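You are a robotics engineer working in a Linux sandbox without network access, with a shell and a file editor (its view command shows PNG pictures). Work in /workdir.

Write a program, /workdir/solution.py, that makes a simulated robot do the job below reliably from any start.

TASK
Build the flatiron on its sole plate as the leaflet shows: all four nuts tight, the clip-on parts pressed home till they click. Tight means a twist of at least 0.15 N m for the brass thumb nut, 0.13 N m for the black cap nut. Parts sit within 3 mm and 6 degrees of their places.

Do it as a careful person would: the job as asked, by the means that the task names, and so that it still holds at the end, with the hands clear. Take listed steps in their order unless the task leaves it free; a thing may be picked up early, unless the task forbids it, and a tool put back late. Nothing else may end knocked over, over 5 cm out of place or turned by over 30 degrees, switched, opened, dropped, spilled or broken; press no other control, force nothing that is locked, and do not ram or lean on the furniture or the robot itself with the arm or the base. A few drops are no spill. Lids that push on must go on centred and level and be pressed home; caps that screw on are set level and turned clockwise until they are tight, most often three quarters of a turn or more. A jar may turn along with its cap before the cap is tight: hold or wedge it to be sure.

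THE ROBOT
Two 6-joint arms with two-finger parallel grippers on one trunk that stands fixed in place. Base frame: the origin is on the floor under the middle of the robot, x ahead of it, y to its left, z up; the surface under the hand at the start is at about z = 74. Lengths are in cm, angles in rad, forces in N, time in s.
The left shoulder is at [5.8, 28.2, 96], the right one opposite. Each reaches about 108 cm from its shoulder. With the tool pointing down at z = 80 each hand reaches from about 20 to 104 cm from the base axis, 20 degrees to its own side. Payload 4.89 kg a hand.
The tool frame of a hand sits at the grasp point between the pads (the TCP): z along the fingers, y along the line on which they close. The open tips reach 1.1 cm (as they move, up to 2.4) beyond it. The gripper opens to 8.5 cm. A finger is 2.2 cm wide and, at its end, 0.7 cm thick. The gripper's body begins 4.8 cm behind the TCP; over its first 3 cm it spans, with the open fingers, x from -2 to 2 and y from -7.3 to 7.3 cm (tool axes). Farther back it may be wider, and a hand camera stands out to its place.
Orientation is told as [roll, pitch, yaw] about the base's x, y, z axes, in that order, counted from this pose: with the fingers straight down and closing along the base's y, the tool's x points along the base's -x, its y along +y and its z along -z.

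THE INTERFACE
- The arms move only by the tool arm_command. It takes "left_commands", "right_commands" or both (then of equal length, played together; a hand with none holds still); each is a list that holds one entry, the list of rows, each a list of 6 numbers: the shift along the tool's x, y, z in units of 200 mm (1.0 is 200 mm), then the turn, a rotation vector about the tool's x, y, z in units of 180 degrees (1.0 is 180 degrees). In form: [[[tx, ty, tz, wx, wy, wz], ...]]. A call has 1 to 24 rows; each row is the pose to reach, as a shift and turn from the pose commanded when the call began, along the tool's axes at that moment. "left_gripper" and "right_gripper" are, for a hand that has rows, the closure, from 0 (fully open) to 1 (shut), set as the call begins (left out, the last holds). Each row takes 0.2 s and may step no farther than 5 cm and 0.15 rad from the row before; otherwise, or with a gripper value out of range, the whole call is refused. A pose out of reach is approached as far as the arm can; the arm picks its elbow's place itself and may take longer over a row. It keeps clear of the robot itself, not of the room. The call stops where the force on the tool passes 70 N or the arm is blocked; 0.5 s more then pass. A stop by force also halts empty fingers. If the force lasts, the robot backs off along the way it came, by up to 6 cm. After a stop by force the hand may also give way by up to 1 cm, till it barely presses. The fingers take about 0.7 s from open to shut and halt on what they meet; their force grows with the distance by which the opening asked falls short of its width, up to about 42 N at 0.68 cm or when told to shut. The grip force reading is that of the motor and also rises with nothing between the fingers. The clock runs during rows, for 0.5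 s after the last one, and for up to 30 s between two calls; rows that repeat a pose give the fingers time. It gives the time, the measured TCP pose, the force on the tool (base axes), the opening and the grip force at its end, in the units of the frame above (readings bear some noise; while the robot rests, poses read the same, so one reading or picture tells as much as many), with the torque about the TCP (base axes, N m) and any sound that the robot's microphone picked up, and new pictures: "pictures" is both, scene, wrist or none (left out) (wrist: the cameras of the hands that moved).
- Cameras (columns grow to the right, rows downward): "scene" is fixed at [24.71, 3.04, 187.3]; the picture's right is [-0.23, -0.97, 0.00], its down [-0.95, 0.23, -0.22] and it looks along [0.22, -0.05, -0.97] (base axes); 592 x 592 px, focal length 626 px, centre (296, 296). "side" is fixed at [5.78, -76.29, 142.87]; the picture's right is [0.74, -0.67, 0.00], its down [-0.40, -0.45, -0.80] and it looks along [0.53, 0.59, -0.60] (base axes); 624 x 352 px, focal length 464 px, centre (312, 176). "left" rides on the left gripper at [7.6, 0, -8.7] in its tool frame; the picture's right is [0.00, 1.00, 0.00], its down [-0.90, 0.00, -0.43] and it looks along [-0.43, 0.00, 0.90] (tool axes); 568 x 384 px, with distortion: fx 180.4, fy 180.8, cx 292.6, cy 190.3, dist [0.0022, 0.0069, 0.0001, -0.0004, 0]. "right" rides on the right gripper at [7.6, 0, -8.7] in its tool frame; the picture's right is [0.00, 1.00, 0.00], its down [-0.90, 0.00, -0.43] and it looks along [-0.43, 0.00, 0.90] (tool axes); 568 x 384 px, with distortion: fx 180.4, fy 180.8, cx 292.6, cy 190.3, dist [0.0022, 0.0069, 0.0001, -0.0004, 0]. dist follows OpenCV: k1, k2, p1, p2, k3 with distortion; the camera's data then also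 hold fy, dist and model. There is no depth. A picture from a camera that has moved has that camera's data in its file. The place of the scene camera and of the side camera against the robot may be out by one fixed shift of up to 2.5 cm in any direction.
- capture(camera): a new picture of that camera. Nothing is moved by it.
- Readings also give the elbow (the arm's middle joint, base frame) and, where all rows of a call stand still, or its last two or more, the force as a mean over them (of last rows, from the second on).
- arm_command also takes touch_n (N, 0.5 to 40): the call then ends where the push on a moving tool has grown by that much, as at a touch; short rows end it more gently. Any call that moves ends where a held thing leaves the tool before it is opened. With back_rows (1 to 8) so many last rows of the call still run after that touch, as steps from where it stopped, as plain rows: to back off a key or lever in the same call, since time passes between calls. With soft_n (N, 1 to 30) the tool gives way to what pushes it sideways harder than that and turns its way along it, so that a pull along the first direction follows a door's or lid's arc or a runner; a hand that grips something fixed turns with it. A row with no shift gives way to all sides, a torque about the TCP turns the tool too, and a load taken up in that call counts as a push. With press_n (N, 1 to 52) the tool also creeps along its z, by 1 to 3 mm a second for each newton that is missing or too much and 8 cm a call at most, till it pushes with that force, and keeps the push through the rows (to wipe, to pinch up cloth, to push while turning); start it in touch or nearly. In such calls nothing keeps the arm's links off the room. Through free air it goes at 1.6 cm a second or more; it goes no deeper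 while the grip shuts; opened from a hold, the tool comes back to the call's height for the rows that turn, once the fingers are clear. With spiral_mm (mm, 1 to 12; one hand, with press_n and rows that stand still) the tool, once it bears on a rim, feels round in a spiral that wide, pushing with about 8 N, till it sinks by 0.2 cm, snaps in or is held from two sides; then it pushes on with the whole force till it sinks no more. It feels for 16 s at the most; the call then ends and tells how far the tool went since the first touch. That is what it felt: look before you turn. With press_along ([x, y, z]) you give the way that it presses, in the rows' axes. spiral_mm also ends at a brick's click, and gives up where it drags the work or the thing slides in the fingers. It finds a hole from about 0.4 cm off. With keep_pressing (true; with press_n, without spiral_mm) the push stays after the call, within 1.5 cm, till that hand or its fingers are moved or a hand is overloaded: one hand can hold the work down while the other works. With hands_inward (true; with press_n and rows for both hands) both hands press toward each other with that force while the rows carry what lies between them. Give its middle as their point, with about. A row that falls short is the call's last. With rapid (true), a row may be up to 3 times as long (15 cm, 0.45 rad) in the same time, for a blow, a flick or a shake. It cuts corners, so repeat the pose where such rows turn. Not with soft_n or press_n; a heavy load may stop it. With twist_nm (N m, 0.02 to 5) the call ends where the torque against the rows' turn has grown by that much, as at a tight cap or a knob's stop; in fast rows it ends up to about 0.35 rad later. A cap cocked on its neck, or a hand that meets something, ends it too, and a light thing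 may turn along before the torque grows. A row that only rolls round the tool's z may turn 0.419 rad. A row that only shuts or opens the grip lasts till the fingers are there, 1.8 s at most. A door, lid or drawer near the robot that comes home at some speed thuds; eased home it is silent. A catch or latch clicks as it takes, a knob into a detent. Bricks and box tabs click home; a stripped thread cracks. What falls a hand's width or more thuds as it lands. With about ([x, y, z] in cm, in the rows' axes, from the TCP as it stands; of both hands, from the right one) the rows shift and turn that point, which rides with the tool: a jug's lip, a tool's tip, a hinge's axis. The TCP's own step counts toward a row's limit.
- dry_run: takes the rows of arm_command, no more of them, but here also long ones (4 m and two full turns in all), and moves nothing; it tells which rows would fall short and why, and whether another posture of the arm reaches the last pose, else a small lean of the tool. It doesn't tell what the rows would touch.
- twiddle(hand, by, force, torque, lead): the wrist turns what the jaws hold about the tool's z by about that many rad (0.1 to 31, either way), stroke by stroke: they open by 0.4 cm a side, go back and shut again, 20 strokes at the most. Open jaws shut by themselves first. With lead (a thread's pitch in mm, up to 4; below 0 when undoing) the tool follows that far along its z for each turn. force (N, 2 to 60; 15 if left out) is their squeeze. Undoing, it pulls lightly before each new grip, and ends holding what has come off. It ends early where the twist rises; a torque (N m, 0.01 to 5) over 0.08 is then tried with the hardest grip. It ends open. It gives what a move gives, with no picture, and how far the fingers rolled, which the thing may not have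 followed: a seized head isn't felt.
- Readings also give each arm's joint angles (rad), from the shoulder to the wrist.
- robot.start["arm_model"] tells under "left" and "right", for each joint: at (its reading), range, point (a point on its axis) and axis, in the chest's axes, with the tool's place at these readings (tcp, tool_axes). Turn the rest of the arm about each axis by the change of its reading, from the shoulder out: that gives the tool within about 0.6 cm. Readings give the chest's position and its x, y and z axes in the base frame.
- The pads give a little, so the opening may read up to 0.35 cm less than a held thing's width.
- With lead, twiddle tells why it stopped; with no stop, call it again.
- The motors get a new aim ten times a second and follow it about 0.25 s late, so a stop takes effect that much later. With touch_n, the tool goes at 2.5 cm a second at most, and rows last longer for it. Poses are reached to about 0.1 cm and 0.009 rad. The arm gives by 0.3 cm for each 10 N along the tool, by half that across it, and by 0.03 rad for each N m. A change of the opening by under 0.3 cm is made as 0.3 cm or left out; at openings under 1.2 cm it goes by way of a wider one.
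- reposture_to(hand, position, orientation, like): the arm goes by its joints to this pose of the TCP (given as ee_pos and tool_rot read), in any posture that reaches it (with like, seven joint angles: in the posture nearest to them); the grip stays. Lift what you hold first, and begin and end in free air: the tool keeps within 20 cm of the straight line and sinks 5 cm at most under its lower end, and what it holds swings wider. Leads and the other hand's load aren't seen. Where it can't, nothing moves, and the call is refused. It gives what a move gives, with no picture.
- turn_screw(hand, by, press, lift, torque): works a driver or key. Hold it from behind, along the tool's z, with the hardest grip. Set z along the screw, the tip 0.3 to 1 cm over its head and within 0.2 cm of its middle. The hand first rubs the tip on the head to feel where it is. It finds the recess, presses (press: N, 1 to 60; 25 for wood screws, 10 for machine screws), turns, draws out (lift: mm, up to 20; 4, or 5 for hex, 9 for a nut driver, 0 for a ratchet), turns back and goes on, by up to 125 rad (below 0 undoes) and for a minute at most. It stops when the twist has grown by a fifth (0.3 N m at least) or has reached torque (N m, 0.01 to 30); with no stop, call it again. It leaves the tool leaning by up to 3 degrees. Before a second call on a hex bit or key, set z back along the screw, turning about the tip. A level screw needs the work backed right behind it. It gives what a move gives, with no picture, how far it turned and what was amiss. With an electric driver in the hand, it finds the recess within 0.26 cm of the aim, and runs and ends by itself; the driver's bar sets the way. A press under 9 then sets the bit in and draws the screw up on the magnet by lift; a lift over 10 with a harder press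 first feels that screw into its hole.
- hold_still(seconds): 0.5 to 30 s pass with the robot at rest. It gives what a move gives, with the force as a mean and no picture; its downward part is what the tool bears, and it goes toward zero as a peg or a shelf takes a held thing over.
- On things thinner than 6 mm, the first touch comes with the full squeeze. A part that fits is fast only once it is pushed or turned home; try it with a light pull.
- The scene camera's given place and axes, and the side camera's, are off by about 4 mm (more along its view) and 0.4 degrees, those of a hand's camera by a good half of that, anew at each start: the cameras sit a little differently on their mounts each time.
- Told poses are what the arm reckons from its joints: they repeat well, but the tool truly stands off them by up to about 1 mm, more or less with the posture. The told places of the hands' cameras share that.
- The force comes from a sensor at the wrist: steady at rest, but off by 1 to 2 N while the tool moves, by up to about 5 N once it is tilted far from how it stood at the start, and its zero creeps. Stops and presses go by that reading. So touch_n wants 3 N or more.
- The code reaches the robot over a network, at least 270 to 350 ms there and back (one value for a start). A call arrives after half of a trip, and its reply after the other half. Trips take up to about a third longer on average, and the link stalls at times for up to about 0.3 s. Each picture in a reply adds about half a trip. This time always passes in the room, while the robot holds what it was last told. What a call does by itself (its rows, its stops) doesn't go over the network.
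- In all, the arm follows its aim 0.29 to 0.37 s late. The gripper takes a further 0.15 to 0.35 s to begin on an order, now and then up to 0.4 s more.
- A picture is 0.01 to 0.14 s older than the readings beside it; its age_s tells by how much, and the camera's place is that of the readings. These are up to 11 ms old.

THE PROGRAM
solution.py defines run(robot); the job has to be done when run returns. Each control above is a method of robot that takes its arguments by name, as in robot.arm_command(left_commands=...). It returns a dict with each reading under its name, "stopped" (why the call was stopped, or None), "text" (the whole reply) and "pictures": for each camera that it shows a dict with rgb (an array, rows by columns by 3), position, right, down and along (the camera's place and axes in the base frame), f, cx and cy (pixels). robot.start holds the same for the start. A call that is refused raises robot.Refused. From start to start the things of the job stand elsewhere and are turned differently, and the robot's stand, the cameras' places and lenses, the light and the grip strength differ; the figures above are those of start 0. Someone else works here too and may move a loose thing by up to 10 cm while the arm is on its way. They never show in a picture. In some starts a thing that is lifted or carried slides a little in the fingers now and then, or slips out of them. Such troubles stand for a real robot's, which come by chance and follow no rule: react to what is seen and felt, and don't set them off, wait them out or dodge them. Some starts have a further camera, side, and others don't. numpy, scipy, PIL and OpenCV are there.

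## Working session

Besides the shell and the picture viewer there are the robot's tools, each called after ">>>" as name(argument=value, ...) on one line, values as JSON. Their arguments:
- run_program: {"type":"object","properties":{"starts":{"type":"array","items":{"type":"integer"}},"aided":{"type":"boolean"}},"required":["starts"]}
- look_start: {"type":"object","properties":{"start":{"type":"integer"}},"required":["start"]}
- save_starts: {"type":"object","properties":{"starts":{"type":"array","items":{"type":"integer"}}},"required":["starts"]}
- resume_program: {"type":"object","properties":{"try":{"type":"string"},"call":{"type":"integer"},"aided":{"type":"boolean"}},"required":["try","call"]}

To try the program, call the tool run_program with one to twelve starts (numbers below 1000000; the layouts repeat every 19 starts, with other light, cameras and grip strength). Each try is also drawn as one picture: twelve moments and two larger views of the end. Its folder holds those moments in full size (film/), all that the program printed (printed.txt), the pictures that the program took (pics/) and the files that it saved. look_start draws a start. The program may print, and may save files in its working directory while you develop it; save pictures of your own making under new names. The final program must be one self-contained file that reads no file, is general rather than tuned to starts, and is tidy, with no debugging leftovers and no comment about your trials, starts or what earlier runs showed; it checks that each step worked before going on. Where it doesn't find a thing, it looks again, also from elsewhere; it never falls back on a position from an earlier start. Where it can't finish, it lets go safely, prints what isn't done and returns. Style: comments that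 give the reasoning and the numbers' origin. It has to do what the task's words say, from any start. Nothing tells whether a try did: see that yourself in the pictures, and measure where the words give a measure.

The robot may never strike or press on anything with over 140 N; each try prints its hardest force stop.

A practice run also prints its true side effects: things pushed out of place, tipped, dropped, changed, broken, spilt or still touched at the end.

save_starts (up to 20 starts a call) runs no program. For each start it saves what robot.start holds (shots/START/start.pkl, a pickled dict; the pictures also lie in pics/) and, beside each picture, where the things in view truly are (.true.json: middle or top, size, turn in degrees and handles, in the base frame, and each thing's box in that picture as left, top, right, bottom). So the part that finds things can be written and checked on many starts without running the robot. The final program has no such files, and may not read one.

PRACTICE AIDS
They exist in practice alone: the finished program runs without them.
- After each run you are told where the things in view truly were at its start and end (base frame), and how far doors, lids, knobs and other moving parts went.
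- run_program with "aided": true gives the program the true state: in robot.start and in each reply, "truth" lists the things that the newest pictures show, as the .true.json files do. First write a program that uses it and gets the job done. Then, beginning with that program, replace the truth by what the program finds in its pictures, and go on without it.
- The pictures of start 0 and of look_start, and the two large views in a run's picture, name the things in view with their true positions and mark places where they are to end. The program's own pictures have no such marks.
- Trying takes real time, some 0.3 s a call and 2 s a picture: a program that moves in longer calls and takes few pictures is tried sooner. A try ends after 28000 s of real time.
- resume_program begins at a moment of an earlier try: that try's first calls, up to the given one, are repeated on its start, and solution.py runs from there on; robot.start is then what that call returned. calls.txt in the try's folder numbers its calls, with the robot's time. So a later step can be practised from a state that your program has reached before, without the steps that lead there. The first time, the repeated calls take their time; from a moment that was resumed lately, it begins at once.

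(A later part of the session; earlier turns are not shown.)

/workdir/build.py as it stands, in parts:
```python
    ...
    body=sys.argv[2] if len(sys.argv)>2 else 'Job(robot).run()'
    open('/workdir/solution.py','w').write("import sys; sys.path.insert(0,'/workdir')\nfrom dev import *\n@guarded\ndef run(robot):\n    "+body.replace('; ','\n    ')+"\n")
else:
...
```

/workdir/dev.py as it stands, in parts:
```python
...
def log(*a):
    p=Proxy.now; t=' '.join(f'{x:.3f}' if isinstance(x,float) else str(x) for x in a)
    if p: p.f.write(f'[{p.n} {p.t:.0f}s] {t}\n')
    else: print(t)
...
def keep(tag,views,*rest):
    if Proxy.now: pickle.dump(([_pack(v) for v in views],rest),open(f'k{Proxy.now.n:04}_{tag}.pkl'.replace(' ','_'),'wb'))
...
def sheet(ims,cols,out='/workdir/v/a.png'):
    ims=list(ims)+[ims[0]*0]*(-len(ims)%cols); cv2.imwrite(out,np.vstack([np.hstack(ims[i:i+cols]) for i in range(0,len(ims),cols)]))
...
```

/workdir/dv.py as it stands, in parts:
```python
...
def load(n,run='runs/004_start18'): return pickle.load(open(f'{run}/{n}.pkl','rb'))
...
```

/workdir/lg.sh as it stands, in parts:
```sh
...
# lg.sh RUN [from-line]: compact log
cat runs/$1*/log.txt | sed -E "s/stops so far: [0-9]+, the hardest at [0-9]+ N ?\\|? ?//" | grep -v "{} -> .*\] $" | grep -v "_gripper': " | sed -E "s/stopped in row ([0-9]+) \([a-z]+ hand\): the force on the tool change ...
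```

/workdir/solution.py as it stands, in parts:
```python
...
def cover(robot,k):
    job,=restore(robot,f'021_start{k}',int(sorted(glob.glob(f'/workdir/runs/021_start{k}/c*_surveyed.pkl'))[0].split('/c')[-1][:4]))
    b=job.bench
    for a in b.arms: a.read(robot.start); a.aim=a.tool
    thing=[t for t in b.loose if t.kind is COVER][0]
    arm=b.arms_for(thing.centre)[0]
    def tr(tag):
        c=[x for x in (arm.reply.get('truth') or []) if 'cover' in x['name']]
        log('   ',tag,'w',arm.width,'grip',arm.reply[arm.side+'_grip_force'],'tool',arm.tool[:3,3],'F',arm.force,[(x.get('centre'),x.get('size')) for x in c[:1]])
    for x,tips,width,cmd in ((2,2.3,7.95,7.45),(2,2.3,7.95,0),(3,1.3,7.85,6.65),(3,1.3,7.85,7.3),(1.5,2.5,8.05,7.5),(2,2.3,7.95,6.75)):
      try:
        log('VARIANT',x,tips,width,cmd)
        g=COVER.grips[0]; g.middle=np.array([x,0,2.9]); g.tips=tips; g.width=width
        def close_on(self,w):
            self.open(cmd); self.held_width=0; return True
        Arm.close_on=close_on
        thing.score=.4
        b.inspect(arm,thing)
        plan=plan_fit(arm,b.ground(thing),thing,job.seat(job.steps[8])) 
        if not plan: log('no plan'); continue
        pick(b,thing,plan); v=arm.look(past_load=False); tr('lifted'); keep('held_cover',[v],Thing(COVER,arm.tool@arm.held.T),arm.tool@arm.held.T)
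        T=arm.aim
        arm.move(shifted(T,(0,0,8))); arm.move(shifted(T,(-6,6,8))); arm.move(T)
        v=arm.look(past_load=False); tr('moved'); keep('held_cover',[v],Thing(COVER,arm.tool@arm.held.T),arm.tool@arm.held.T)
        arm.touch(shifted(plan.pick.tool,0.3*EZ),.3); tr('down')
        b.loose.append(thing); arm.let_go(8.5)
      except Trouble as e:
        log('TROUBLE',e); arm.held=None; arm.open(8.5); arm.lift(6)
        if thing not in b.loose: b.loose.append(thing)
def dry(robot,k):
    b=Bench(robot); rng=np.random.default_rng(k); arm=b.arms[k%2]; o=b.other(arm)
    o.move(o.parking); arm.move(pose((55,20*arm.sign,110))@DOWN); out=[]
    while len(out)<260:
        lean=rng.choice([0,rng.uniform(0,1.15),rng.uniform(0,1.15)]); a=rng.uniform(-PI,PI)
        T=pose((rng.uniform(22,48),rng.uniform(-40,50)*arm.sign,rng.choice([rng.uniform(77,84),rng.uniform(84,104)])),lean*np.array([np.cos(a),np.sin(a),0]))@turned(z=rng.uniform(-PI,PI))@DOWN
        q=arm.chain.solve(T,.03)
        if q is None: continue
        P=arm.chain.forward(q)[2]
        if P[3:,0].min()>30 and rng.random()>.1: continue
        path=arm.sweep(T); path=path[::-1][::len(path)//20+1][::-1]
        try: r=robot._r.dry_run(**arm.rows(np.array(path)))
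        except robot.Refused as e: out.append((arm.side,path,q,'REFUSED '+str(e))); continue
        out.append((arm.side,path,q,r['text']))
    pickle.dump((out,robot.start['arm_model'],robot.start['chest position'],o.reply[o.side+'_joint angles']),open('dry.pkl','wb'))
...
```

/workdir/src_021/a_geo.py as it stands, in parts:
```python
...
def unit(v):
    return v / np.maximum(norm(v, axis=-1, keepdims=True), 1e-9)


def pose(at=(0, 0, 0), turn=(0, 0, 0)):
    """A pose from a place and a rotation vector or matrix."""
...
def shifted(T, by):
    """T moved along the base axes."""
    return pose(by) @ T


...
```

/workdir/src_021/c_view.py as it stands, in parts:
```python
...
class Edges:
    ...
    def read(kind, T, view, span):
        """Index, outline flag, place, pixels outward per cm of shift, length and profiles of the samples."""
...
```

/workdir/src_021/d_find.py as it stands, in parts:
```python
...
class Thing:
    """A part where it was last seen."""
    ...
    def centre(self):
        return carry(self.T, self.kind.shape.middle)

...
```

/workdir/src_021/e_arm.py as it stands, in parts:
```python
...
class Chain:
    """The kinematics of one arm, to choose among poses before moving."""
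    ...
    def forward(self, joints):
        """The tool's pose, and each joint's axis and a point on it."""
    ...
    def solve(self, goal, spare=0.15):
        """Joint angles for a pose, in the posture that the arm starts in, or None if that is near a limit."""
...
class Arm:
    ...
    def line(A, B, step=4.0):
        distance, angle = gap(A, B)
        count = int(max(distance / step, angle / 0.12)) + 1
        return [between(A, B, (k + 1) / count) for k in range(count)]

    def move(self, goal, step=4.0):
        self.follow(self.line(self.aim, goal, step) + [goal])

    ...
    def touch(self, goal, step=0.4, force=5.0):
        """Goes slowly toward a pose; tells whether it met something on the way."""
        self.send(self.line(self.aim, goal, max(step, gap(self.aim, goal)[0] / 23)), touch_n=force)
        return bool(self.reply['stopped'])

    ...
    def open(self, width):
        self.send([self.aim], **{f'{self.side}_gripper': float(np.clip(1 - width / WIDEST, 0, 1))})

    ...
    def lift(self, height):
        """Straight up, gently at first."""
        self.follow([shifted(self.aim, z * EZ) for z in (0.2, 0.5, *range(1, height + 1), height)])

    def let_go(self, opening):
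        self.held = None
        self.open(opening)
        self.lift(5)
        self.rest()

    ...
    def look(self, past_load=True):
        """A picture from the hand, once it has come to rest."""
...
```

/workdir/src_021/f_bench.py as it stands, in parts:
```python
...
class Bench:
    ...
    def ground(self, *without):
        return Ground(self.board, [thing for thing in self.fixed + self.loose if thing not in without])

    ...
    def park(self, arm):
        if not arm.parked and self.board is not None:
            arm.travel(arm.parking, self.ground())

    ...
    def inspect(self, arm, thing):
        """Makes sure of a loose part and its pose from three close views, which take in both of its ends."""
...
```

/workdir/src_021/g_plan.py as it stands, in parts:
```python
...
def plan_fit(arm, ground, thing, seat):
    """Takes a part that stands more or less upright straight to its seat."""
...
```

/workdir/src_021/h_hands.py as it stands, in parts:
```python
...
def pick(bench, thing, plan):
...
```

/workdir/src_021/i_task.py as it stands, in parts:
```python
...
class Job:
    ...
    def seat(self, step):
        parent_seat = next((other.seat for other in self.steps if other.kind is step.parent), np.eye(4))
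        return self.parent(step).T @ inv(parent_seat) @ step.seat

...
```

```bash
cd /workdir; for s in 114 118 115 120 131; do echo "== $s"; grep -E "VARIANT|lifted|moved w|TROUBLE|no plan|CRASH|_gripper': 0\.[1-9]|_gripper': 1" runs/022_start$s/log.txt | sed -E "s/^ *\[[0-9]+ [0-9]+s\] *//; s/arm_command \{'[a-z]+_gripper': [0-9.]+\} -> \[[^]]*\]/closed/; s/ M=.*//; s/tool \[[^]]*\] F \[[^]]*\]//" | cut -c1-130 | awk '/VARIANT/{printf "\n"} {printf "%s | ",$0}'; echo; done
```

```text
== 114

VARIANT 2 2.300 7.950 7.450 | closed w=7.84 F=[-0.6, 0.4, 0.1] | lifted w 7.840 grip 17.100  [([69.3, -37.6, 80.6], [19.6, 9.7, 3.5])] | moved w 7.840 grip 18.100  [([69.2, -37.6, 80.6], [19.6, 9.7, 3.5])] | 
VARIANT 2 2.300 7.950 0 | closed w=7.72 F=[0.3, 0.9, 4.0] | lifted w 7.160 grip 48.700  [([68.8, -38.1, 79.4], [19.6, 9.7, 3.5])] | moved w 7.160 grip 48.500  [([68.8, -38.1, 79.4], [19.6, 9.7, 3.5])] | 
VARIANT 3 1.300 7.850 6.650 | closed w=7.6 F=[1.6, 2.0, 5.6] | lifted w 7.440 grip 45.600  [([68.4, -38.5, 79.8], [19.6, 9.7, 3.5])] | moved w 7.440 grip 44.900  [([68.4, -38.6, 79.7], [19.6, 9.7, 3.5])] | 
VARIANT 3 1.300 7.850 7.300 | closed w=7.8 F=[-0.1, 0.9, 1.3] | lifted w 7.680 grip 18.500  [([67.7, -39.4, 80.1], [19.6, 9.7, 3.5])] | TROUBLE the right arm was stopped: stopped in row 4 (right hand): the held thing left the tool; the commanded pose is now the meas | 
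VARIANT 1.500 2.500 8.050 7.500 | closed w=7.96 F=[0.2, 1.1, 0.8] | lifted w 7.960 grip 24.300  [([68.0, -39.0, 80.6], [19.6, 9.7, 3.5])] | moved w 7.920 grip 23.600  [([68.0, -39.0, 80.6], [19.6, 9.7, 3.5])] | 
VARIANT 2 2.300 7.950 6.750 | closed w=7.8 F=[0.7, 0.9, 1.1] | lifted w 7.240 grip 24.900  [([67.6, -39.4, 79.7], [19.6, 9.7, 3.5])] | moved w 7.240 grip 24.600  [([67.6, -39.5, 79.7], [19.6, 9.7, 3.5])] | 
== 118

VARIANT 2 2.300 7.950 7.450 | closed w=7.81 F=[-1.0, -0.5, 1.9] | lifted w 7.810 grip 22.300  [([80.7, -47.0, 80.6], [19.6, 9.7, 3.5])] | TROUBLE the right arm was stopped: stopped in row 4 (right hand): the held thing left the tool; the commanded pose is now the meas | 
VARIANT 2 2.300 7.950 0 | TROUBLE the cover is not where it was | 
VARIANT 3 1.300 7.850 6.650 | TROUBLE the cover is not where it was | 
VARIANT 3 1.300 7.850 7.300 | TROUBLE the cover is not where it was | 
VARIANT 1.500 2.500 8.050 7.500 | TROUBLE the cover is not where it was | 
VARIANT 2 2.300 7.950 6.750 | TROUBLE the cover is not where it was | 
== 115

VARIANT 2 2.300 7.950 7.450 | closed w=7.79 F=[-1.2, -0.4, 0.8] | lifted w 7.790 grip 18.900  [([69.8, -27.5, 80.6], [19.6, 9.7, 3.5])] | moved w 7.790 grip 18.700  [([69.8, -27.4, 80.6], [19.6, 9.7, 3.5])] | 
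VARIANT 2 2.300 7.950 0 | closed w=7.79 F=[-0.6, 0.3, 0.0] | lifted w 7.790 grip 40.700  [([69.8, -27.4, 80.6], [19.6, 9.7, 3.5])] | moved w 7.520 grip 40.600  [([69.8, -27.8, 80.2], [19.6, 9.7, 3.5])] | 
VARIANT 3 1.300 7.850 6.650 | closed w=7.73 F=[-0.2, 0.1, 1.3] | lifted w 7.730 grip 37.100  [([69.8, -27.7, 80.6], [19.6, 9.7, 3.5])] | moved w 7.600 grip 39.600  [([69.8, -28.0, 80.3], [19.6, 9.7, 3.5])] | 
VARIANT 3 1.300 7.850 7.300 | closed w=7.77 F=[-1.0, 0.2, 0.3] | lifted w 7.770 grip 22.200  [([69.8, -28.0, 80.6], [19.6, 9.7, 3.5])] | moved w 7.770 grip 22.500  [([69.8, -28.1, 80.6], [19.6, 9.7, 3.5])] | 
VARIANT 1.500 2.500 8.050 7.500 | closed w=7.92 F=[-0.3, -0.4, 1.3] | lifted w 7.920 grip 25.600  [([69.8, -28.0, 80.7], [19.6, 9.7, 3.5])] | moved w 7.920 grip 26.300  [([69.8, -28.1, 80.6], [19.6, 9.7, 3.5])] | 
VARIANT 2 2.300 7.950 6.750 | closed w=7.79 F=[-0.1, -0.2, -0.1] | lifted w 7.790 grip 38.400  [([69.8, -28.1, 80.6], [19.6, 9.7, 3.5])] | moved w 7.790 grip 38.500  [([69.8, -28.2, 80.6], [19.6, 9.7, 3.5])] | 
== 120

VARIANT 2 2.300 7.950 7.450 | closed w=7.8 F=[0.1, -0.4, 0.2] | lifted w 7.800 grip 18.300  [([78.9, -36.1, 80.6], [19.6, 9.7, 3.5])] | moved w 7.800 grip 17.800  [([78.9, -36.1, 80.6], [19.6, 9.7, 3.5])] | 
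VARIANT 2 2.300 7.950 0 | closed w=7.8 F=[0.1, -0.5, 0.3] | lifted w 7.800 grip 36.600  [([78.9, -36.2, 80.6], [19.6, 9.7, 3.5])] | moved w 7.800 grip 36.900  [([79.0, -36.2, 80.6], [19.6, 9.7, 3.5])] | 
VARIANT 3 1.300 7.850 6.650 | closed w=7.8 F=[0.2, -0.2, 1.5] | lifted w 7.800 grip 37.000  [([78.9, -36.2, 80.6], [19.6, 9.7, 3.5])] | moved w 7.800 grip 36.800  [([79.0, -36.2, 80.6], [19.6, 9.7, 3.5])] | 
VARIANT 3 1.300 7.850 7.300 | closed w=7.8 F=[-0.4, -0.5, -0.2] | lifted w 7.800 grip 21.500  [([78.9, -36.2, 80.6], [19.6, 9.7, 3.5])] | moved w 7.800 grip 21.200  [([79.0, -36.3, 80.6], [19.6, 9.7, 3.5])] | 
VARIANT 1.500 2.500 8.050 7.500 | closed w=7.97 F=[0.0, -0.7, 0.3] | lifted w 7.970 grip 17.400  [([78.9, -36.3, 80.6], [19.6, 9.7, 3.5])] | moved w 7.970 grip 17.300  [([78.9, -36.3, 80.6], [19.6, 9.7, 3.5])] | 
VARIANT 2 2.300 7.950 6.750 | closed w=7.85 F=[-0.2, -1.0, 1.1] | lifted w 7.850 grip 36.800  [([79.0, -36.3, 80.6], [19.6, 9.7, 3.5])] | moved w 7.850 grip 36.600  [([78.9, -36.3, 80.6], [19.6, 9.7, 3.5])] | 
== 131

VARIANT 2 2.300 7.950 7.450 | closed w=7.8 F=[0.2, 0.0, 0.3] | lifted w 7.800 grip 17.100  [([84.9, -38.5, 80.4], [19.6, 9.7, 3.5])] | moved w 7.800 grip 17.000  [([84.9, -38.6, 80.4], [19.6, 9.7, 3.5])] | 
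VARIANT 2 2.300 7.950 0 | closed w=7.77 F=[-0.3, 0.1, 2.7] | lifted w 7.770 grip 37.400  [([84.9, -38.6, 80.4], [19.6, 9.7, 3.5])] | moved w 7.770 grip 38.300  [([84.8, -38.6, 80.3], [19.6, 9.7, 3.5])] | 
VARIANT 3 1.300 7.850 6.650 | closed w=7.73 F=[-0.3, 0.3, 0.8] | lifted w 7.730 grip 37.100  [([84.8, -38.6, 80.4], [19.6, 9.7, 3.5])] | moved w 7.730 grip 37.300  [([84.9, -38.5, 80.4], [19.6, 9.7, 3.5])] | 
VARIANT 3 1.300 7.850 7.300 | closed w=7.77 F=[0.5, 0.0, -0.1] | lifted w 7.730 grip 17.300  [([84.8, -38.5, 80.4], [19.6, 9.7, 3.5])] | moved w 7.730 grip 18.500  [([84.8, -38.5, 80.4], [19.6, 9.7, 3.5])] | 
VARIANT 1.500 2.500 8.050 7.500 | closed w=7.91 F=[0.3, -0.2, 0.7] | lifted w 7.910 grip 18.400  [([84.7, -38.5, 80.4], [19.6, 9.7, 3.5])] | moved w 7.880 grip 17.400  [([84.7, -38.5, 80.5], [19.6, 9.7, 3.5])] | 
VARIANT 2 2.300 7.950 6.750 | closed w=7.77 F=[0.2, 0.3, 2.8] | lifted w 7.770 grip 35.100  [([84.7, -38.5, 80.4], [19.6, 9.7, 3.5])] | moved w 7.770 grip 35.600  [([84.7, -38.5, 80.4], [19.6, 9.7, 3.5])] | 
```

```bash
cd /workdir; python - <<'EOF'
import re,glob
for d in sorted(glob.glob('runs/021_*')):
    n=0;s=[]
    for l in open(d+'/log.txt'):
        m=re.search(r'held ([a-z ]+) (-?[\d.]+) (-?[\d.]+) shift \[(.*?)\] turn \[(.*?)\]',l)
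        if m:
            n+=1; sh=[float(x) for x in m[4].split()]; tu=[float(x) for x in m[5].split()]
            if abs(sh[2])>.11 or abs(tu[1])>.06: s.append(f'{m[1][:5]}({sh[2]:.2f},{tu[1]:.2f})')
        if 'slipped' in l or 'left the tool' in l: s.append('OUT')
    print(d[-3:],n,' '.join(s)[:330])
EOF
grep -B2 -A3 "left the tool" runs/022_start118/log.txt | cut -c1-260 | head -8; tail -25 runs/022_start118/calls.txt | head -0; grep -h "cover" runs/02{0,1}*/log.txt | grep -c held
```

```text
114 53 press(0.12,0.04) fuse(-0.07,0.09) therm(0.11,0.01) cover(0.41,0.00) cover(0.40,0.00) cover(0.21,-0.14) cover(-0.14,0.32) cover(0.03,-0.10) OUT cover(0.67,0.07) heel (0.15,-0.01) cord (0.11,-0.01)
115 44 cover(0.17,-0.17) OUT OUT
116 8 
117 43 
118 23 insul(0.14,-0.10) press(0.16,-0.02) termi(0.02,0.09) cover(0.12,0.20) cover(0.13,-0.11) cover(0.40,-0.10)
119 41 OUT OUT press(0.21,-0.01) press(-0.29,-0.04) press(0.35,-0.02) termi(-0.02,0.10) therm(0.10,0.16) therm(0.55,-0.12) cover(0.20,-0.01) dial(0.15,0.02) dial(0.13,-0.00)
120 43 termi(0.36,0.00) cover(0.17,-0.13) cover(0.17,-0.03) cover(-0.34,0.02) dial(0.23,0.05) handl(0.15,0.00) lamp(0.31,0.00) heel (-0.01,0.07) cord (0.14,0.01)
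122 10 
123 12 brass(-0.14,-0.00) brass(0.16,0.10)
125 11 press(0.14,-0.03)
131 41 
132 41 fuse(-0.06,0.09) therm(0.13,0.20) therm(0.12,-0.03) cap n(0.25,-0.00)
      [80 23s] arm_command {'right_gripper': 0.12352941176470589} -> [79.86, -47.14, 78.49] w=7.81 F=[-1.0, -0.5, 1.9] M=[0.12, -0.1, -0.01] 
[82 26s]     lifted w 7.810 grip 22.300 tool [ 79.91 -47.15  82.47] F [ 0.  -0.2 -1.4] [([80.7, -47.0, 80.6], [19.6, 9.7, 3.5])]
      [83 29s] arm_command {} -> [79.89, -47.14, 90.47] w=7.51 F=[-0.1, -0.1, 0.0] M=[0.01, -0.02, -0.03] stopped in row 4 (right hand): the held thing left the tool; the commanded pose is now the measured one
[83 29s] TROUBLE the right arm was stopped: stopped in row 4 (right hand): the held thing left the tool; the commanded pose is now the measured one
      [84 31s] arm_command {'right_gripper': 0.0} -> [79.89, -47.15, 90.48] w=8.51 F=[-0.4, -0.1, 0.0] M=[0.02, -0.05, -0.03] 
[85 34s] VARIANT 2 2.300 7.950 0
[91 43s] inspect cover 0.059 was 0.400 moved 1.445 [ 79.93  -45.853  77.334] tilt 8.496
28
```

```bash
cd /workdir; cat > t40.py <<'EOF'
from dev import *
import re,collections
R=[];C=collections.Counter()
for k in range(6):
    out,model,chest,oj=pickle.load(open(f'runs/022_start{k}/dry.pkl','rb'))
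    for side,path,q,text in out:
        ch=Chain(model[side],chest); sg=1 if side=='left' else -1
        rows={int(a):b for a,b in re.findall(r'row (\d+): ([^;)]*)',text)}
        C[tuple(sorted(set(rows.values())))]+=1
        if len(R)==0 and rows: print(text[:700]); print(ch.points,chest)
        if text.startswith('REF'): C['ref']+=1; continue
        first=min(rows) if rows else None
        idx=[(len(path)-1,'ok')] if not rows else [(first-1,rows[first])]+([(first-2,'ok')] if first>1 else [])
        for i,why in idx:
            j=ch.solve(path[i],-.1)
            if j is None: continue
            T,ax,P=ch.forward(j); R.append((why,P*(1,sg,1),T[:3,3]*(1,sg,1),j,T[:3,0]*(1,sg,1),k))
print(C); pickle.dump(R,open('dryR.pkl','wb'))
print([t for s,p,q,t in out if 'meet' in t][0][:900])
import matplotlib; matplotlib.use('Agg'); import matplotlib.pyplot as plt
f,ax=plt.subplots(2,2,figsize=(15,11))
for why,c in (('ok','0.7'),('other arm','r'),('body','b'),('itself','g')):
    S=[r for r in R if why in r[0]]
    if not S: continue
    for a,(n,i,j) in zip(ax.flat,((4,1,0),(4,2,0),(3,1,0),(3,2,0))):
        a.plot([r[1][n][i] for r in S],[r[1][n][j] for r in S],'.',color=c,ms=5); a.set_title(f'joint {n}: {"xyz"[j]} vs {"xyz"[i]}'); a.grid(True); a.set_ylim(-5,45)
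plt.tight_layout(); plt.savefig('v/a.png',dpi=70)
EOF
python t40.py
```

```text
Counter({(): 1202, ('the arm would meet the other arm',): 187, ('joint 6 at its end (1 is at the shoulder',): 132, ("the arm would meet the robot's body",): 39})
right hand would fall short: row 17, 18, 19 (row 17: the arm would meet the other arm; short by 2.3 cm and 0.035 rad; no clear posture reaches the last pose from here)Traceback (most recent call last):
  File "/workdir/t40.py", line 20, in <module>
    import matplotlib; matplotlib.use('Agg'); import matplotlib.pyplot as plt
    ^^^^^^^^^^^^^^^^^
ModuleNotFoundError: No module named 'matplotlib'
```

```bash
cd /workdir; cat > t41.py <<'EOF'
from dev import *
R=pickle.load(open('dryR.pkl','rb'))
out,model,chest,oj=pickle.load(open(f'runs/022_start0/dry.pkl','rb')); ch=Chain(model['left'],chest); print(ch.points,ch.axes,ch.tool[:3,3]); o=Chain(model['right'],chest); print(o.forward(np.array(oj)[Chain.REAL])[2])
ims=[]
for n,i in ((4,1),(4,2),(3,1),(1,1)):
    im=np.full((400,700,3),255,np.uint8); off=40 if i==1 else -70
    for v in range(0,100,10): cv2.line(im,(v*7,0),(v*7,400),(220,220,220)); cv2.putText(im,str(v-off),(v*7,395),0,.4,(0,0,0))
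    for v in range(0,50,10): cv2.line(im,(0,400-v*8),(700,400-v*8),(220,220,220)); cv2.putText(im,str(v),(0,400-v*8),0,.4,(0,0,0))
    for why,c in (('ok',(160,160,160)),('other arm',(0,0,255)),('body',(255,0,0))):
        for r in R:
            if why in r[0]: p=r[1][n] if n>1 else r[2]; cv2.circle(im,(int((p[i]+off)*7),int(400-p[0]*8)),2,c,-1)
    cv2.putText(im,f'j{n} x vs {"xyz"[i]}',(500,20),0,.6,(0,0,0)); ims.append(im)
sheet(ims,2)
EOF
python t41.py
```

```text
[[  6.01  42.    95.99]
 [  5.78  28.2   95.99]
 [  4.54  41.32 138.46]
 [ 42.72  40.68 129.61]
 [ 42.5   27.98 129.61]
 [ 52.51  27.82 119.61]] [[ 0.     0.    -1.   ]
 [ 0.017  1.     0.   ]
 [ 0.017  1.     0.   ]
 [-0.017 -1.     0.   ]
 [ 1.    -0.017  0.   ]
 [-0.    -0.001  1.   ]] [ 52.51  27.82 105.41]
[[  6.01  -42.     95.99 ]
 [ 17.186 -33.908  95.99 ]
 [  1.23  -34.213 137.499]
 [ 23.826 -65.402 130.207]
 [ 34.112 -57.956 130.207]
 [ 39.963 -66.038 120.189]]
```

View /workdir/v/a.png

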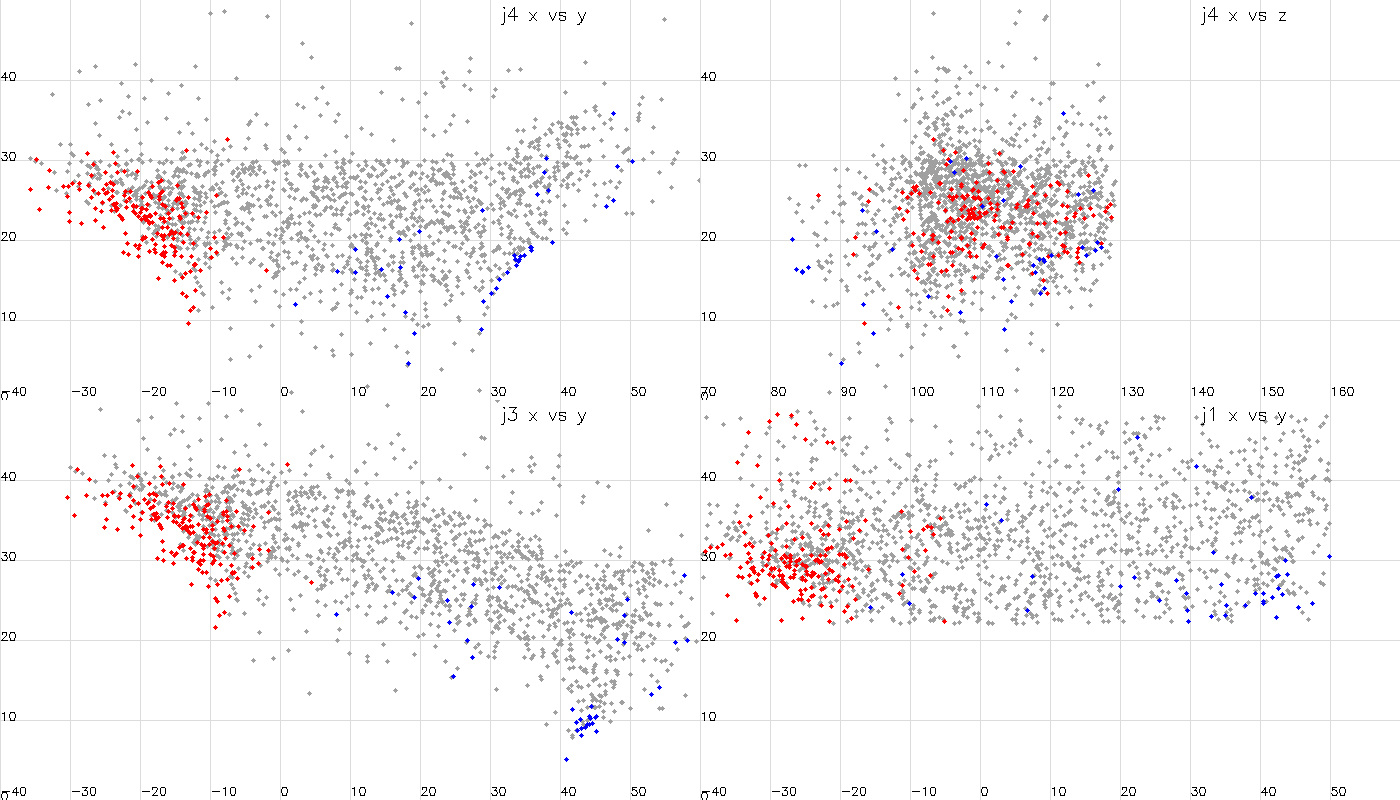

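```bash
cd /workdir; cat > t42.py <<'EOF'
from dev import *
R=pickle.load(open('dryR.pkl','rb'))
why=np.array([r[0] for r in R]); P=np.array([r[1] for r in R]); T=np.array([r[2] for r in R]); q=np.array([r[3] for r in R]); X=np.array([r[4] for r in R])
Z=unit(T-P[:,5]); W=T-24.2*Z; H=T-11*Z; CAM=H+8*X
ok=why=='ok'; oa=np.char.find(why,'other')>=0; bo=np.char.find(why,'body')>=0
pts=dict(W=W,P4=P[:,4],P3=P[:,3],H=H,T=T,CAM=CAM)
def report(name,f,bad):
    t=f[bad].max(); print(name,'thr',round(t,1),'ok lost',(f[ok]<=t).sum(),'of',ok.sum(),'pcts bad',np.percentile(f[bad],(5,50,90,98)).round(1),'min ok',f[ok].min().round(1))
for c in ((17,-34),(20,-32),(22,-30),(14,-30),(17,-28),(12,-34)):
  for names in (('W','P4'),('W','P4','H'),('W','P4','H','CAM'),('W','P4','T')):
    report(f'{c}{names}',np.min([norm(pts[n][:,:2]-c,axis=1) for n in names],0),oa)
for i in np.flatnonzero(bo): print(W[i].round(0),P[i,4].round(0),T[i].round(0),q[i].round(2), norm(W[i,:2]-P[i,0,:2]).round(),norm(P[i,4,:2]-P[i,0,:2]).round())
EOF
python t42.py
```

```text
(17, -34)('W', 'P4') thr 29.3 ok lost 515 of 1560 pcts bad [ 7.9 12.6 17.1 21.6] min ok 9.1
(17, -34)('W', 'P4', 'H') thr 19.1 ok lost 285 of 1560 pcts bad [ 7.9 12.4 15.5 17.6] min ok 9.1
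(17, -34)('W', 'P4', 'H', 'CAM') thr 19.1 ok lost 331 of 1560 pcts bad [ 6.7 10.7 14.  15.3] min ok 7.1
(17, -34)('W', 'P4', 'T') thr 18.0 ok lost 269 of 1560 pcts bad [ 7.8 12.  15.2 17.4] min ok 7.6
(20, -32)('W', 'P4') thr 25.7 ok lost 498 of 1560 pcts bad [ 4.5  9.3 13.7 18.7] min ok 5.6
(20, -32)('W', 'P4', 'H') thr 16.3 ok lost 291 of 1560 pcts bad [ 4.5  9.1 12.1 14.2] min ok 5.6
(20, -32)('W', 'P4', 'H', 'CAM') thr 16.3 ok lost 332 of 1560 pcts bad [ 3.7  7.6 10.9 12.2] min ok 3.6
(20, -32)('W', 'P4', 'T') thr 14.4 ok lost 261 of 1560 pcts bad [ 4.3  8.8 11.8 13.9] min ok 4.4
(22, -30)('W', 'P4') thr 23.0 ok lost 496 of 1560 pcts bad [ 2.2  6.8 11.1 16.2] min ok 2.8
(22, -30)('W', 'P4', 'H') thr 13.9 ok lost 298 of 1560 pcts bad [ 2.2  6.7 10.  11.5] min ok 2.8
(22, -30)('W', 'P4', 'H', 'CAM') thr 13.9 ok lost 331 of 1560 pcts bad [ 1.6  5.4  8.4 10.5] min ok 0.9
(22, -30)('W', 'P4', 'T') thr 12.3 ok lost 276 of 1560 pcts bad [ 1.9  6.4  9.9 11.5] min ok 2.8
(14, -30)('W', 'P4') thr 29.2 ok lost 564 of 1560 pcts bad [ 8.3 13.1 17.2 20.2] min ok 9.5
(14, -30)('W', 'P4', 'H') thr 18.8 ok lost 290 of 1560 pcts bad [ 8.3 13.  16.2 17.9] min ok 9.5
(14, -30)('W', 'P4', 'H', 'CAM') thr 18.7 ok lost 339 of 1560 pcts bad [ 7.2 11.1 14.  16.4] min ok 6.3
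(14, -30)('W', 'P4', 'T') thr 18.8 ok lost 304 of 1560 pcts bad [ 8.3 12.9 15.7 17.4] min ok 9.5
(17, -28)('W', 'P4') thr 25.7 ok lost 552 of 1560 pcts bad [ 5.3  9.8 13.8 16.7] min ok 6.8
(17, -28)('W', 'P4', 'H') thr 15.2 ok lost 289 of 1560 pcts bad [ 5.3  9.7 12.8 14.4] min ok 6.8
(17, -28)('W', 'P4', 'H', 'CAM') thr 15.2 ok lost 337 of 1560 pcts bad [ 3.8  7.8 10.8 13.1] min ok 3.5
(17, -28)('W', 'P4', 'T') thr 15.2 ok lost 302 of 1560 pcts bad [ 5.3  9.6 12.5 13.9] min ok 6.8
(12, -34)('W', 'P4') thr 33.2 ok lost 554 of 1560 pcts bad [12.  16.4 21.  24. ] min ok 13.3
(12, -34)('W', 'P4', 'H') thr 22.5 ok lost 287 of 1560 pcts bad [12.  16.3 19.6 21.6] min ok 13.3
(12, -34)('W', 'P4', 'H', 'CAM') thr 22.1 ok lost 329 of 1560 pcts bad [10.6 14.4 17.7 19.5] min ok 10.8
(12, -34)('W', 'P4', 'T') thr 22.5 ok lost 301 of 1560 pcts bad [11.9 16.1 19.3 21.1] min ok 12.1
[ 32.  42. 119.] [ 26.  38. 126.] [ 25.  26. 103.] [-0.53 -0.58  2.29  0.96  1.13  2.52] 26.0 20.0
[ 18.  32. 115.] [  9.  29. 113.] [24. 30. 92.] [-0.3  -1.24  2.72  1.67  1.42 -1.58] 16.0 13.0
[26.  4. 96.] [19. 11. 97.] [39. 20. 83.] [0.77 0.44 2.37 2.65 2.57 1.35] 43.0 34.0
[ 23.  35. 119.] [ 14.  31. 119.] [23. 35. 95.] [-0.43 -1.04  2.57  1.53  1.57 -1.86] 18.0 14.0
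[ 24.  41. 119.] [ 17.  34. 118.] [24. 46. 95.] [-0.76 -1.06  2.61  1.7   1.71 -1.18] 18.0 14.0
[ 18.  11. 107.] [ 11.  18. 107.] [28. 22. 88.] [ 0.79 -0.07  2.56  2.43  2.24 -2.39] 33.0 25.0
[ 26.  43. 126.] [ 19.  36. 126.] [ 26.  43. 102.] [-0.81 -0.94  2.37  1.43  1.57  1.48] 20.0 14.0
[ 29.  55. 106.] [ 24.  47. 110.] [30. 44. 85.] [-1.04 -0.43  2.67  1.85  1.3   2.15] 26.0 19.0
[30. 16. 98.] [21. 20. 95.] [42. 31. 83.] [ 0.45  0.46  2.57  3.3   2.46 -2.83] 35.0 27.0
[21. 11. 92.] [16. 15. 84.] [ 25. -10.  80.] [0.74 0.9  2.43 4.27 1.02 1.45] 35.0 29.0
[18. 10. 97.] [ 13.  15. 103.] [26. 30. 85.] [ 0.81  0.16  2.53  2.02  2.48 -2.22] 35.0 28.0
[ 26.  40. 112.] [ 18.  34. 112.] [26. 40. 88.] [-0.66 -0.9   2.73  1.83  1.57  1.33] 20.0 14.0
[ 26.  38. 116.] [ 18.  34. 120.] [27. 20. 99.] [-0.53 -0.88  2.52  1.17  0.85  2.51] 20.0 15.0
[ 25.  48. 127.] [ 20.  39. 127.] [ 25.  48. 103.] [-1.05 -0.95  2.37  1.41  1.57  1.96] 19.0 14.0
[33. 29. 91.] [24. 29. 93.] [30. 50. 79.] [-0.02  0.55  2.71  3.05  2.61  0.86] 30.0 22.0
[26. 13. 90.] [20. 17. 83.] [45. 23. 79.] [0.57 0.93 2.44 4.14 2.43 2.86] 35.0 29.0
[ 26.  43. 125.] [ 19.  36. 125.] [ 28.  42. 101.] [-0.75 -0.92  2.42  1.54  1.52  0.96] 20.0 14.0
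[ 42.  52. 115.] [ 36.  48. 122.] [28. 43. 97.] [-0.64 -0.21  2.19  1.23  1.6   2.59] 37.0 30.0
[ 26.  39. 118.] [ 18.  34. 118.] [26. 39. 94.] [-0.6  -0.93  2.58  1.64  1.57 -1.47] 20.0 14.0
[ 28.  53. 106.] [ 25.  48. 113.] [31. 33. 92.] [-1.04 -0.46  2.58  1.26  1.03 -2.33] 25.0 20.0
[ 24.  38. 118.] [ 16.  32. 118.] [24. 38. 94.] [-0.57 -1.02  2.6   1.58  1.57 -1.48] 19.0 14.0
[ 25.  40. 123.] [ 18.  34. 119.] [ 38.  39. 103.] [-0.69 -0.98  2.57  2.02  1.18 -1.14] 19.0 14.0
[20. 15. 94.] [17. 17. 86.] [37.  1. 84.] [0.65 0.86 2.51 4.47 1.54 1.88] 31.0 27.0
[ 25.  41. 119.] [ 17.  34. 119.] [25. 41. 95.] [-0.71 -1.    2.56  1.56  1.57 -0.37] 19.0 14.0
[ 23.  33. 119.] [ 13.  30. 119.] [23. 33. 94.] [-0.29 -0.99  2.58  1.59  1.57 -1.85] 19.0 14.0
[20.  6. 92.] [16. 11. 85.] [ 28. -11.  77.] [ 0.84  0.86  2.34  4.07  1.35 -2.02] 39.0 33.0
[ 26.  43. 127.] [ 19.  36. 127.] [ 26.  43. 103.] [-0.75 -0.9   2.35  1.44  1.57 -0.06] 20.0 14.0
[ 34.  54. 109.] [ 29.  48. 116.] [25. 40. 91.] [-0.85 -0.32  2.44  1.38  1.51  2.28] 30.0 24.0
[ 25.  42. 125.] [ 18.  35. 125.] [ 25.  42. 101.] [-0.75 -0.96  2.41  1.44  1.57 -1.56] 19.0 14.0
[ 37.  42. 103.] [ 28.  38. 106.] [28. 44. 81.] [-0.44 -0.1   2.62  2.21  1.81  2.84] 31.0 23.0
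[ 8. 13. 98.] [ 5. 18. 90.] [28.  7. 86.] [ 1.03  0.7   2.64  4.22  2.22 -2.46] 29.0 24.0
[14. 12. 99.] [ 8. 19. 95.] [24.  7. 78.] [ 0.85  0.47  2.69  3.6   1.71 -0.97] 31.0 23.0
[ 22.  30. 114.] [ 12.  29. 114.] [22. 30. 90.] [-0.08 -0.89  2.67  1.79  1.57 -0.13] 20.0 14.0
[33. 54. 97.] [ 30.  50. 106.] [27. 35. 85.] [-0.89 -0.01  2.56  1.55  1.25  2.24] 30.0 25.0
[ 34.  41. 120.] [ 26.  37. 124.] [23. 42. 99.] [-0.46 -0.57  2.34  1.36  1.83  2.93] 28.0 20.0
[ 37.  41. 102.] [ 30.  38. 108.] [27. 28. 84.] [-0.42 -0.1   2.56  1.77  1.24  2.63] 31.0 25.0
[20.  3. 92.] [16.  8. 85.] [ 24. -16.  77.] [0.89 0.86 2.27 3.98 1.21 0.06] 41.0 35.0
[17. -7. 93.] [12.  2. 93.] [35.  3. 81.] [1.08 0.63 2.18 2.8  2.6  0.76] 50.0 40.0
[ 24.  35. 113.] [ 15.  31. 113.] [24. 35. 89.] [-0.4  -0.94  2.71  1.77  1.57 -0.95] 19.0 14.0
```

```bash
cd /workdir; python - <<'EOF'
s=open('solution.py').read()
a=s.index('    for x,tips,width,cmd in'); b=s.index('def dry(')
s=s[:a]+'''    for x,tips,width,cmd in ((0.6,2.7,8.2,0),(0,2.8,8.2,0),(1.0,2.6,8.15,0),(0.6,2.7,8.2,7.5),(0.3,2.55,8.25,0),(-0.5,2.9,8.25,0),(0.6,2.7,8.2,0)):
      try:
        log('VARIANT',x,tips,width,cmd)
        g=COVER.grips[0]; g.middle=np.array([x,0,2.9]); g.tips=tips; g.width=width
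        def close_on(self,w):
            self.open(cmd); self.held_width=0; return True
        Arm.close_on=close_on
        c=[t for t in robot.capture(camera='scene')['truth'] if 'cover' in t['name']]
        if c and abs(c[0]['centre'][2]-76.6)<.4 and norm(thing.centre[:2]-c[0]['centre'][:2])>.5:
            log(c[0]); ang=[v for kk,v in c[0].items() if 'turn' in kk][0]
            thing.T=pose(c[0]['centre'],(0,0,np.radians(ang)))@pose(-COVER.shape.middle)
        thing.score=.4
        b.inspect(arm,thing)
        plan=plan_fit(arm,b.ground(thing),thing,job.seat(job.steps[8])) 
        if not plan: log('no plan'); continue
        pick(b,thing,plan); v=arm.look(past_load=False); tr('lifted'); keep('held_cover',[v],Thing(COVER,arm.tool@arm.held.T),arm.tool@arm.held.T)
        T=arm.aim
        arm.move(shifted(T,(0,0,8))); arm.move(shifted(T,(-6,6,4))); arm.move(T)
        v=arm.look(past_load=False); tr('moved'); keep('held_cover',[v],Thing(COVER,arm.tool@arm.held.T),arm.tool@arm.held.T)
        arm.touch(shifted(plan.pick.tool,0.1*EZ),.3); tr('down')
        b.loose.append(thing); arm.let_go(8.5)
      except Trouble as e:
        log('TROUBLE',e); arm.held=None; arm.open(8.5); arm.lift(6); b.park(arm)
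        if thing not in b.loose: b.loose.append(thing)
'''+s[b:]
open('solution.py','w').write(s)
EOF
python -c "
import json,glob
t=json.load(open(glob.glob('shots/0/**/*scene.true.json',recursive=True)[0])); t=t if isinstance(t,list) else t['things']; print([x for x in t if 'cover' in x['name']])"
```

```text
[{'name': 'steel cover', 'centre': [69.3, -37.6, 76.6], 'size': [19.6, 9.7, 3.5], 'yaw': 49.0, 'tilt': 0, 'foot_top_z': [74.9, 78.4], 'box': [395, 132, 500, 204]}]
```

>>> run_program(starts=[114,118,115], aided=true)

```text
start 114: the program ran to its end; ended at 288 s after 155 calls; force stops 0; side effects: none; picture: runs/023_start114/film.png
truly, at the start (base frame, cm): heating element middle [45.0, 26.3, 76.0], turned -90.0 degrees; insulating plate middle [55.5, 26.3, 76.0], turned -90.0 degrees; pressure plate middle [65.7, 34.9, 76.0], turned 166.0 degrees; steel cover middle [69.3, -37.6, 76.6], turned 49.0 degrees; handle deck middle [53.8, -32.4, 76.1], turned -90.0 degrees; brass thumb nut middle [39.2, -7.3, 75.4], turned 138.0 degrees; brass thumb nut middle [44.9, 11.7, 75.4], turned 41.0 degrees; thermal fuse middle [45.5, -0.5, 76.1], turned -90.0 degrees; terminal block middle [50.1, -4.5, 75.4], turned 25.0 degrees; thermostat middle [40.9, 15.8, 75.8], turned -178.0 degrees; black cap nut middle [71.4, 20.1, 75.7], turned -3.0 degrees; black cap nut middle [63.1, 8.4, 75.7], turned -90.0 degrees; heat dial middle [68.1, 13.0, 75.5], turned 52.0 degrees; iron handle middle [43.8, -38.5, 76.3], turned 145.0 degrees; heel rest middle [73.5, -19.1, 75.5], turned 0.0 degrees; cord guard middle [71.0, -1.6, 75.6], turned 85.0 degrees
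truly, at the end (base frame, cm): heating element middle [45.0, 26.3, 76.0], turned -90.0 degrees; insulating plate middle [55.5, 26.3, 76.0], turned -90.0 degrees; pressure plate middle [65.7, 34.9, 76.0], turned 166.0 degrees; steel cover middle [69.1, -37.6, 76.6], turned 48.0 degrees; handle deck middle [53.8, -32.4, 76.1], turned -90.0 degrees; brass thumb nut middle [39.2, -7.3, 75.4], turned 138.0 degrees; brass thumb nut middle [44.9, 11.7, 75.4], turned 41.0 degrees; thermal fuse middle [45.5, -0.5, 76.1], turned -90.0 degrees; terminal block middle [50.1, -4.5, 75.4], turned 25.0 degrees; thermostat middle [40.9, 15.8, 75.8], turned -178.0 degrees; black cap nut middle [71.4, 20.1, 75.7], turned -3.0 degrees; black cap nut middle [63.1, 8.4, 75.7], turned -89.0 degrees; heat dial middle [68.1, 13.0, 75.5], turned 52.0 degrees; iron handle middle [43.8, -38.5, 76.3], turned 145.0 degrees; heel rest middle [73.5, -19.1, 75.5], turned 0.0 degrees; cord guard middle [71.0, -1.6, 75.6], turned 85.0 degrees

start 118: the program ran to its end; ended at 246 s after 128 calls; force stops 0; side effects: none; picture: runs/023_start118/film.png
truly, at the start (base frame, cm): heating element middle [55.0, 16.3, 76.0], turned -90.0 degrees; insulating plate middle [65.5, 16.3, 76.0], turned -90.0 degrees; pressure plate middle [79.4, 12.3, 76.4], turned 143.0 degrees; steel cover middle [80.6, -46.9, 76.6], turned -160.0 degrees; handle deck middle [63.8, -42.4, 76.1], turned -90.0 degrees; brass thumb nut middle [51.6, -5.1, 75.4], turned -5.0 degrees; brass thumb nut middle [49.4, -31.4, 75.4], turned -96.0 degrees; thermal fuse middle [55.5, -10.5, 76.1], turned -90.0 degrees; terminal block middle [50.2, -39.6, 75.4], turned -120.0 degrees; thermostat middle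 [78.9, -21.0, 75.8], turned 39.0 degrees; black cap nut middle [82.3, 2.0, 75.7], turned -26.0 degrees; black cap nut middle [50.5, -19.3, 75.7], turned 125.0 degrees; heat dial middle [71.4, -28.2, 75.5], turned -98.0 degrees; iron handle middle [60.7, -37.1, 77.3], turned -94.0 degrees; heel rest middle [78.1, -34.0, 75.6], turned -78.0 degrees; cord guard middle [55.4, -5.8, 75.6], turned -96.0 degrees
truly, at the end (base frame, cm): heating element middle [55.0, 16.3, 76.0], turned -90.0 degrees; insulating plate middle [65.5, 16.3, 76.0], turned -90.0 degrees; pressure plate middle [79.4, 12.3, 76.4], turned 143.0 degrees; steel cover middle [82.0, -46.7, 76.8], turned -156.0 degrees; handle deck middle [63.8, -42.4, 76.1], turned -90.0 degrees; brass thumb nut middle [51.6, -5.1, 75.4], turned -5.0 degrees; brass thumb nut middle [49.4, -31.4, 75.4], turned -96.0 degrees; thermal fuse middle [55.5, -10.5, 76.1], turned -90.0 degrees; terminal block middle [50.2, -39.6, 75.4], turned -120.0 degrees; thermostat middle [78.9, -21.0, 75.8], turned 39.0 degrees; black cap nut middle [82.3, 2.0, 75.7], turned -26.0 degrees; black cap nut middle [50.5, -19.3, 75.7], turned 125.0 degrees; heat dial middle [71.4, -28.2, 75.5], turned -98.0 degrees; iron handle middle [60.7, -37.1, 77.3], turned -94.0 degrees; heel rest middle [78.1, -34.0, 75.6], turned -78.0 degrees; cord guard middle [55.4, -5.8, 75.6], turned -96.0 degrees
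crash

start 115: the program ran to its end; ended at 83 s after 46 calls; force stops 0; side effects: none; picture: runs/023_start115/film.png
truly, at the start (base frame, cm): heating element middle [45.0, 26.3, 76.0], turned -90.0 degrees; insulating plate middle [55.5, 26.3, 76.0], turned -90.0 degrees; pressure plate middle [57.3, 15.3, 75.5], turned 54.0 degrees; steel cover middle [69.8, -27.4, 76.6], turned 92.0 degrees; handle deck middle [53.8, -32.4, 76.1], turned -90.0 degrees; brass thumb nut middle [48.3, -0.3, 75.4], turned 177.0 degrees; brass thumb nut middle [41.5, -4.0, 75.4], turned -115.0 degrees; thermal fuse middle [45.5, -0.5, 76.1], turned -90.0 degrees; terminal block middle [41.0, 10.9, 75.4], turned 161.0 degrees; thermostat middle [46.8, -16.4, 75.8], turned 177.0 degrees; black cap nut middle [70.0, 18.2, 75.7], turned 108.0 degrees; black cap nut middle [65.4, -10.4, 75.7], turned 93.0 degrees; heat dial middle [47.6, -7.0, 75.5], turned -17.0 degrees; iron handle middle [38.3, -34.4, 76.3], turned 87.0 degrees; heel rest middle [71.5, -11.1, 75.6], turned 169.0 degrees; cord guard middle [53.1, -16.8, 75.6], turned -77.0 degrees
truly, at the end (base frame, cm): heating element middle [45.0, 26.3, 76.0], turned -90.0 degrees; insulating plate middle [55.5, 26.3, 76.0], turned -90.0 degrees; pressure plate middle [57.3, 15.3, 75.5], turned 54.0 degrees; steel cover middle [69.8, -28.0, 76.6], turned 92.0 degrees; handle deck middle [53.8, -32.4, 76.1], turned -90.0 degrees; brass thumb nut middle [48.3, -0.3, 75.4], turned 177.0 degrees; brass thumb nut middle [41.5, -4.0, 75.4], turned -115.0 degrees; thermal fuse middle [45.5, -0.5, 76.1], turned -90.0 degrees; terminal block middle [41.0, 10.9, 75.4], turned 156.0 degrees; thermostat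 middle [46.8, -16.4, 75.8], turned 177.0 degrees; black cap nut middle [70.0, 18.2, 75.7], turned 108.0 degrees; black cap nut middle [65.4, -10.4, 75.7], turned 93.0 degrees; heat dial middle [47.6, -7.0, 75.5], turned -16.0 degrees; iron handle middle [38.3, -34.4, 76.3], turned 87.0 degrees; heel rest middle [71.5, -11.1, 75.6], turned 169.0 degrees; cord guard middle [53.3, -16.8, 75.6], turned -6.0 degrees
crash
```

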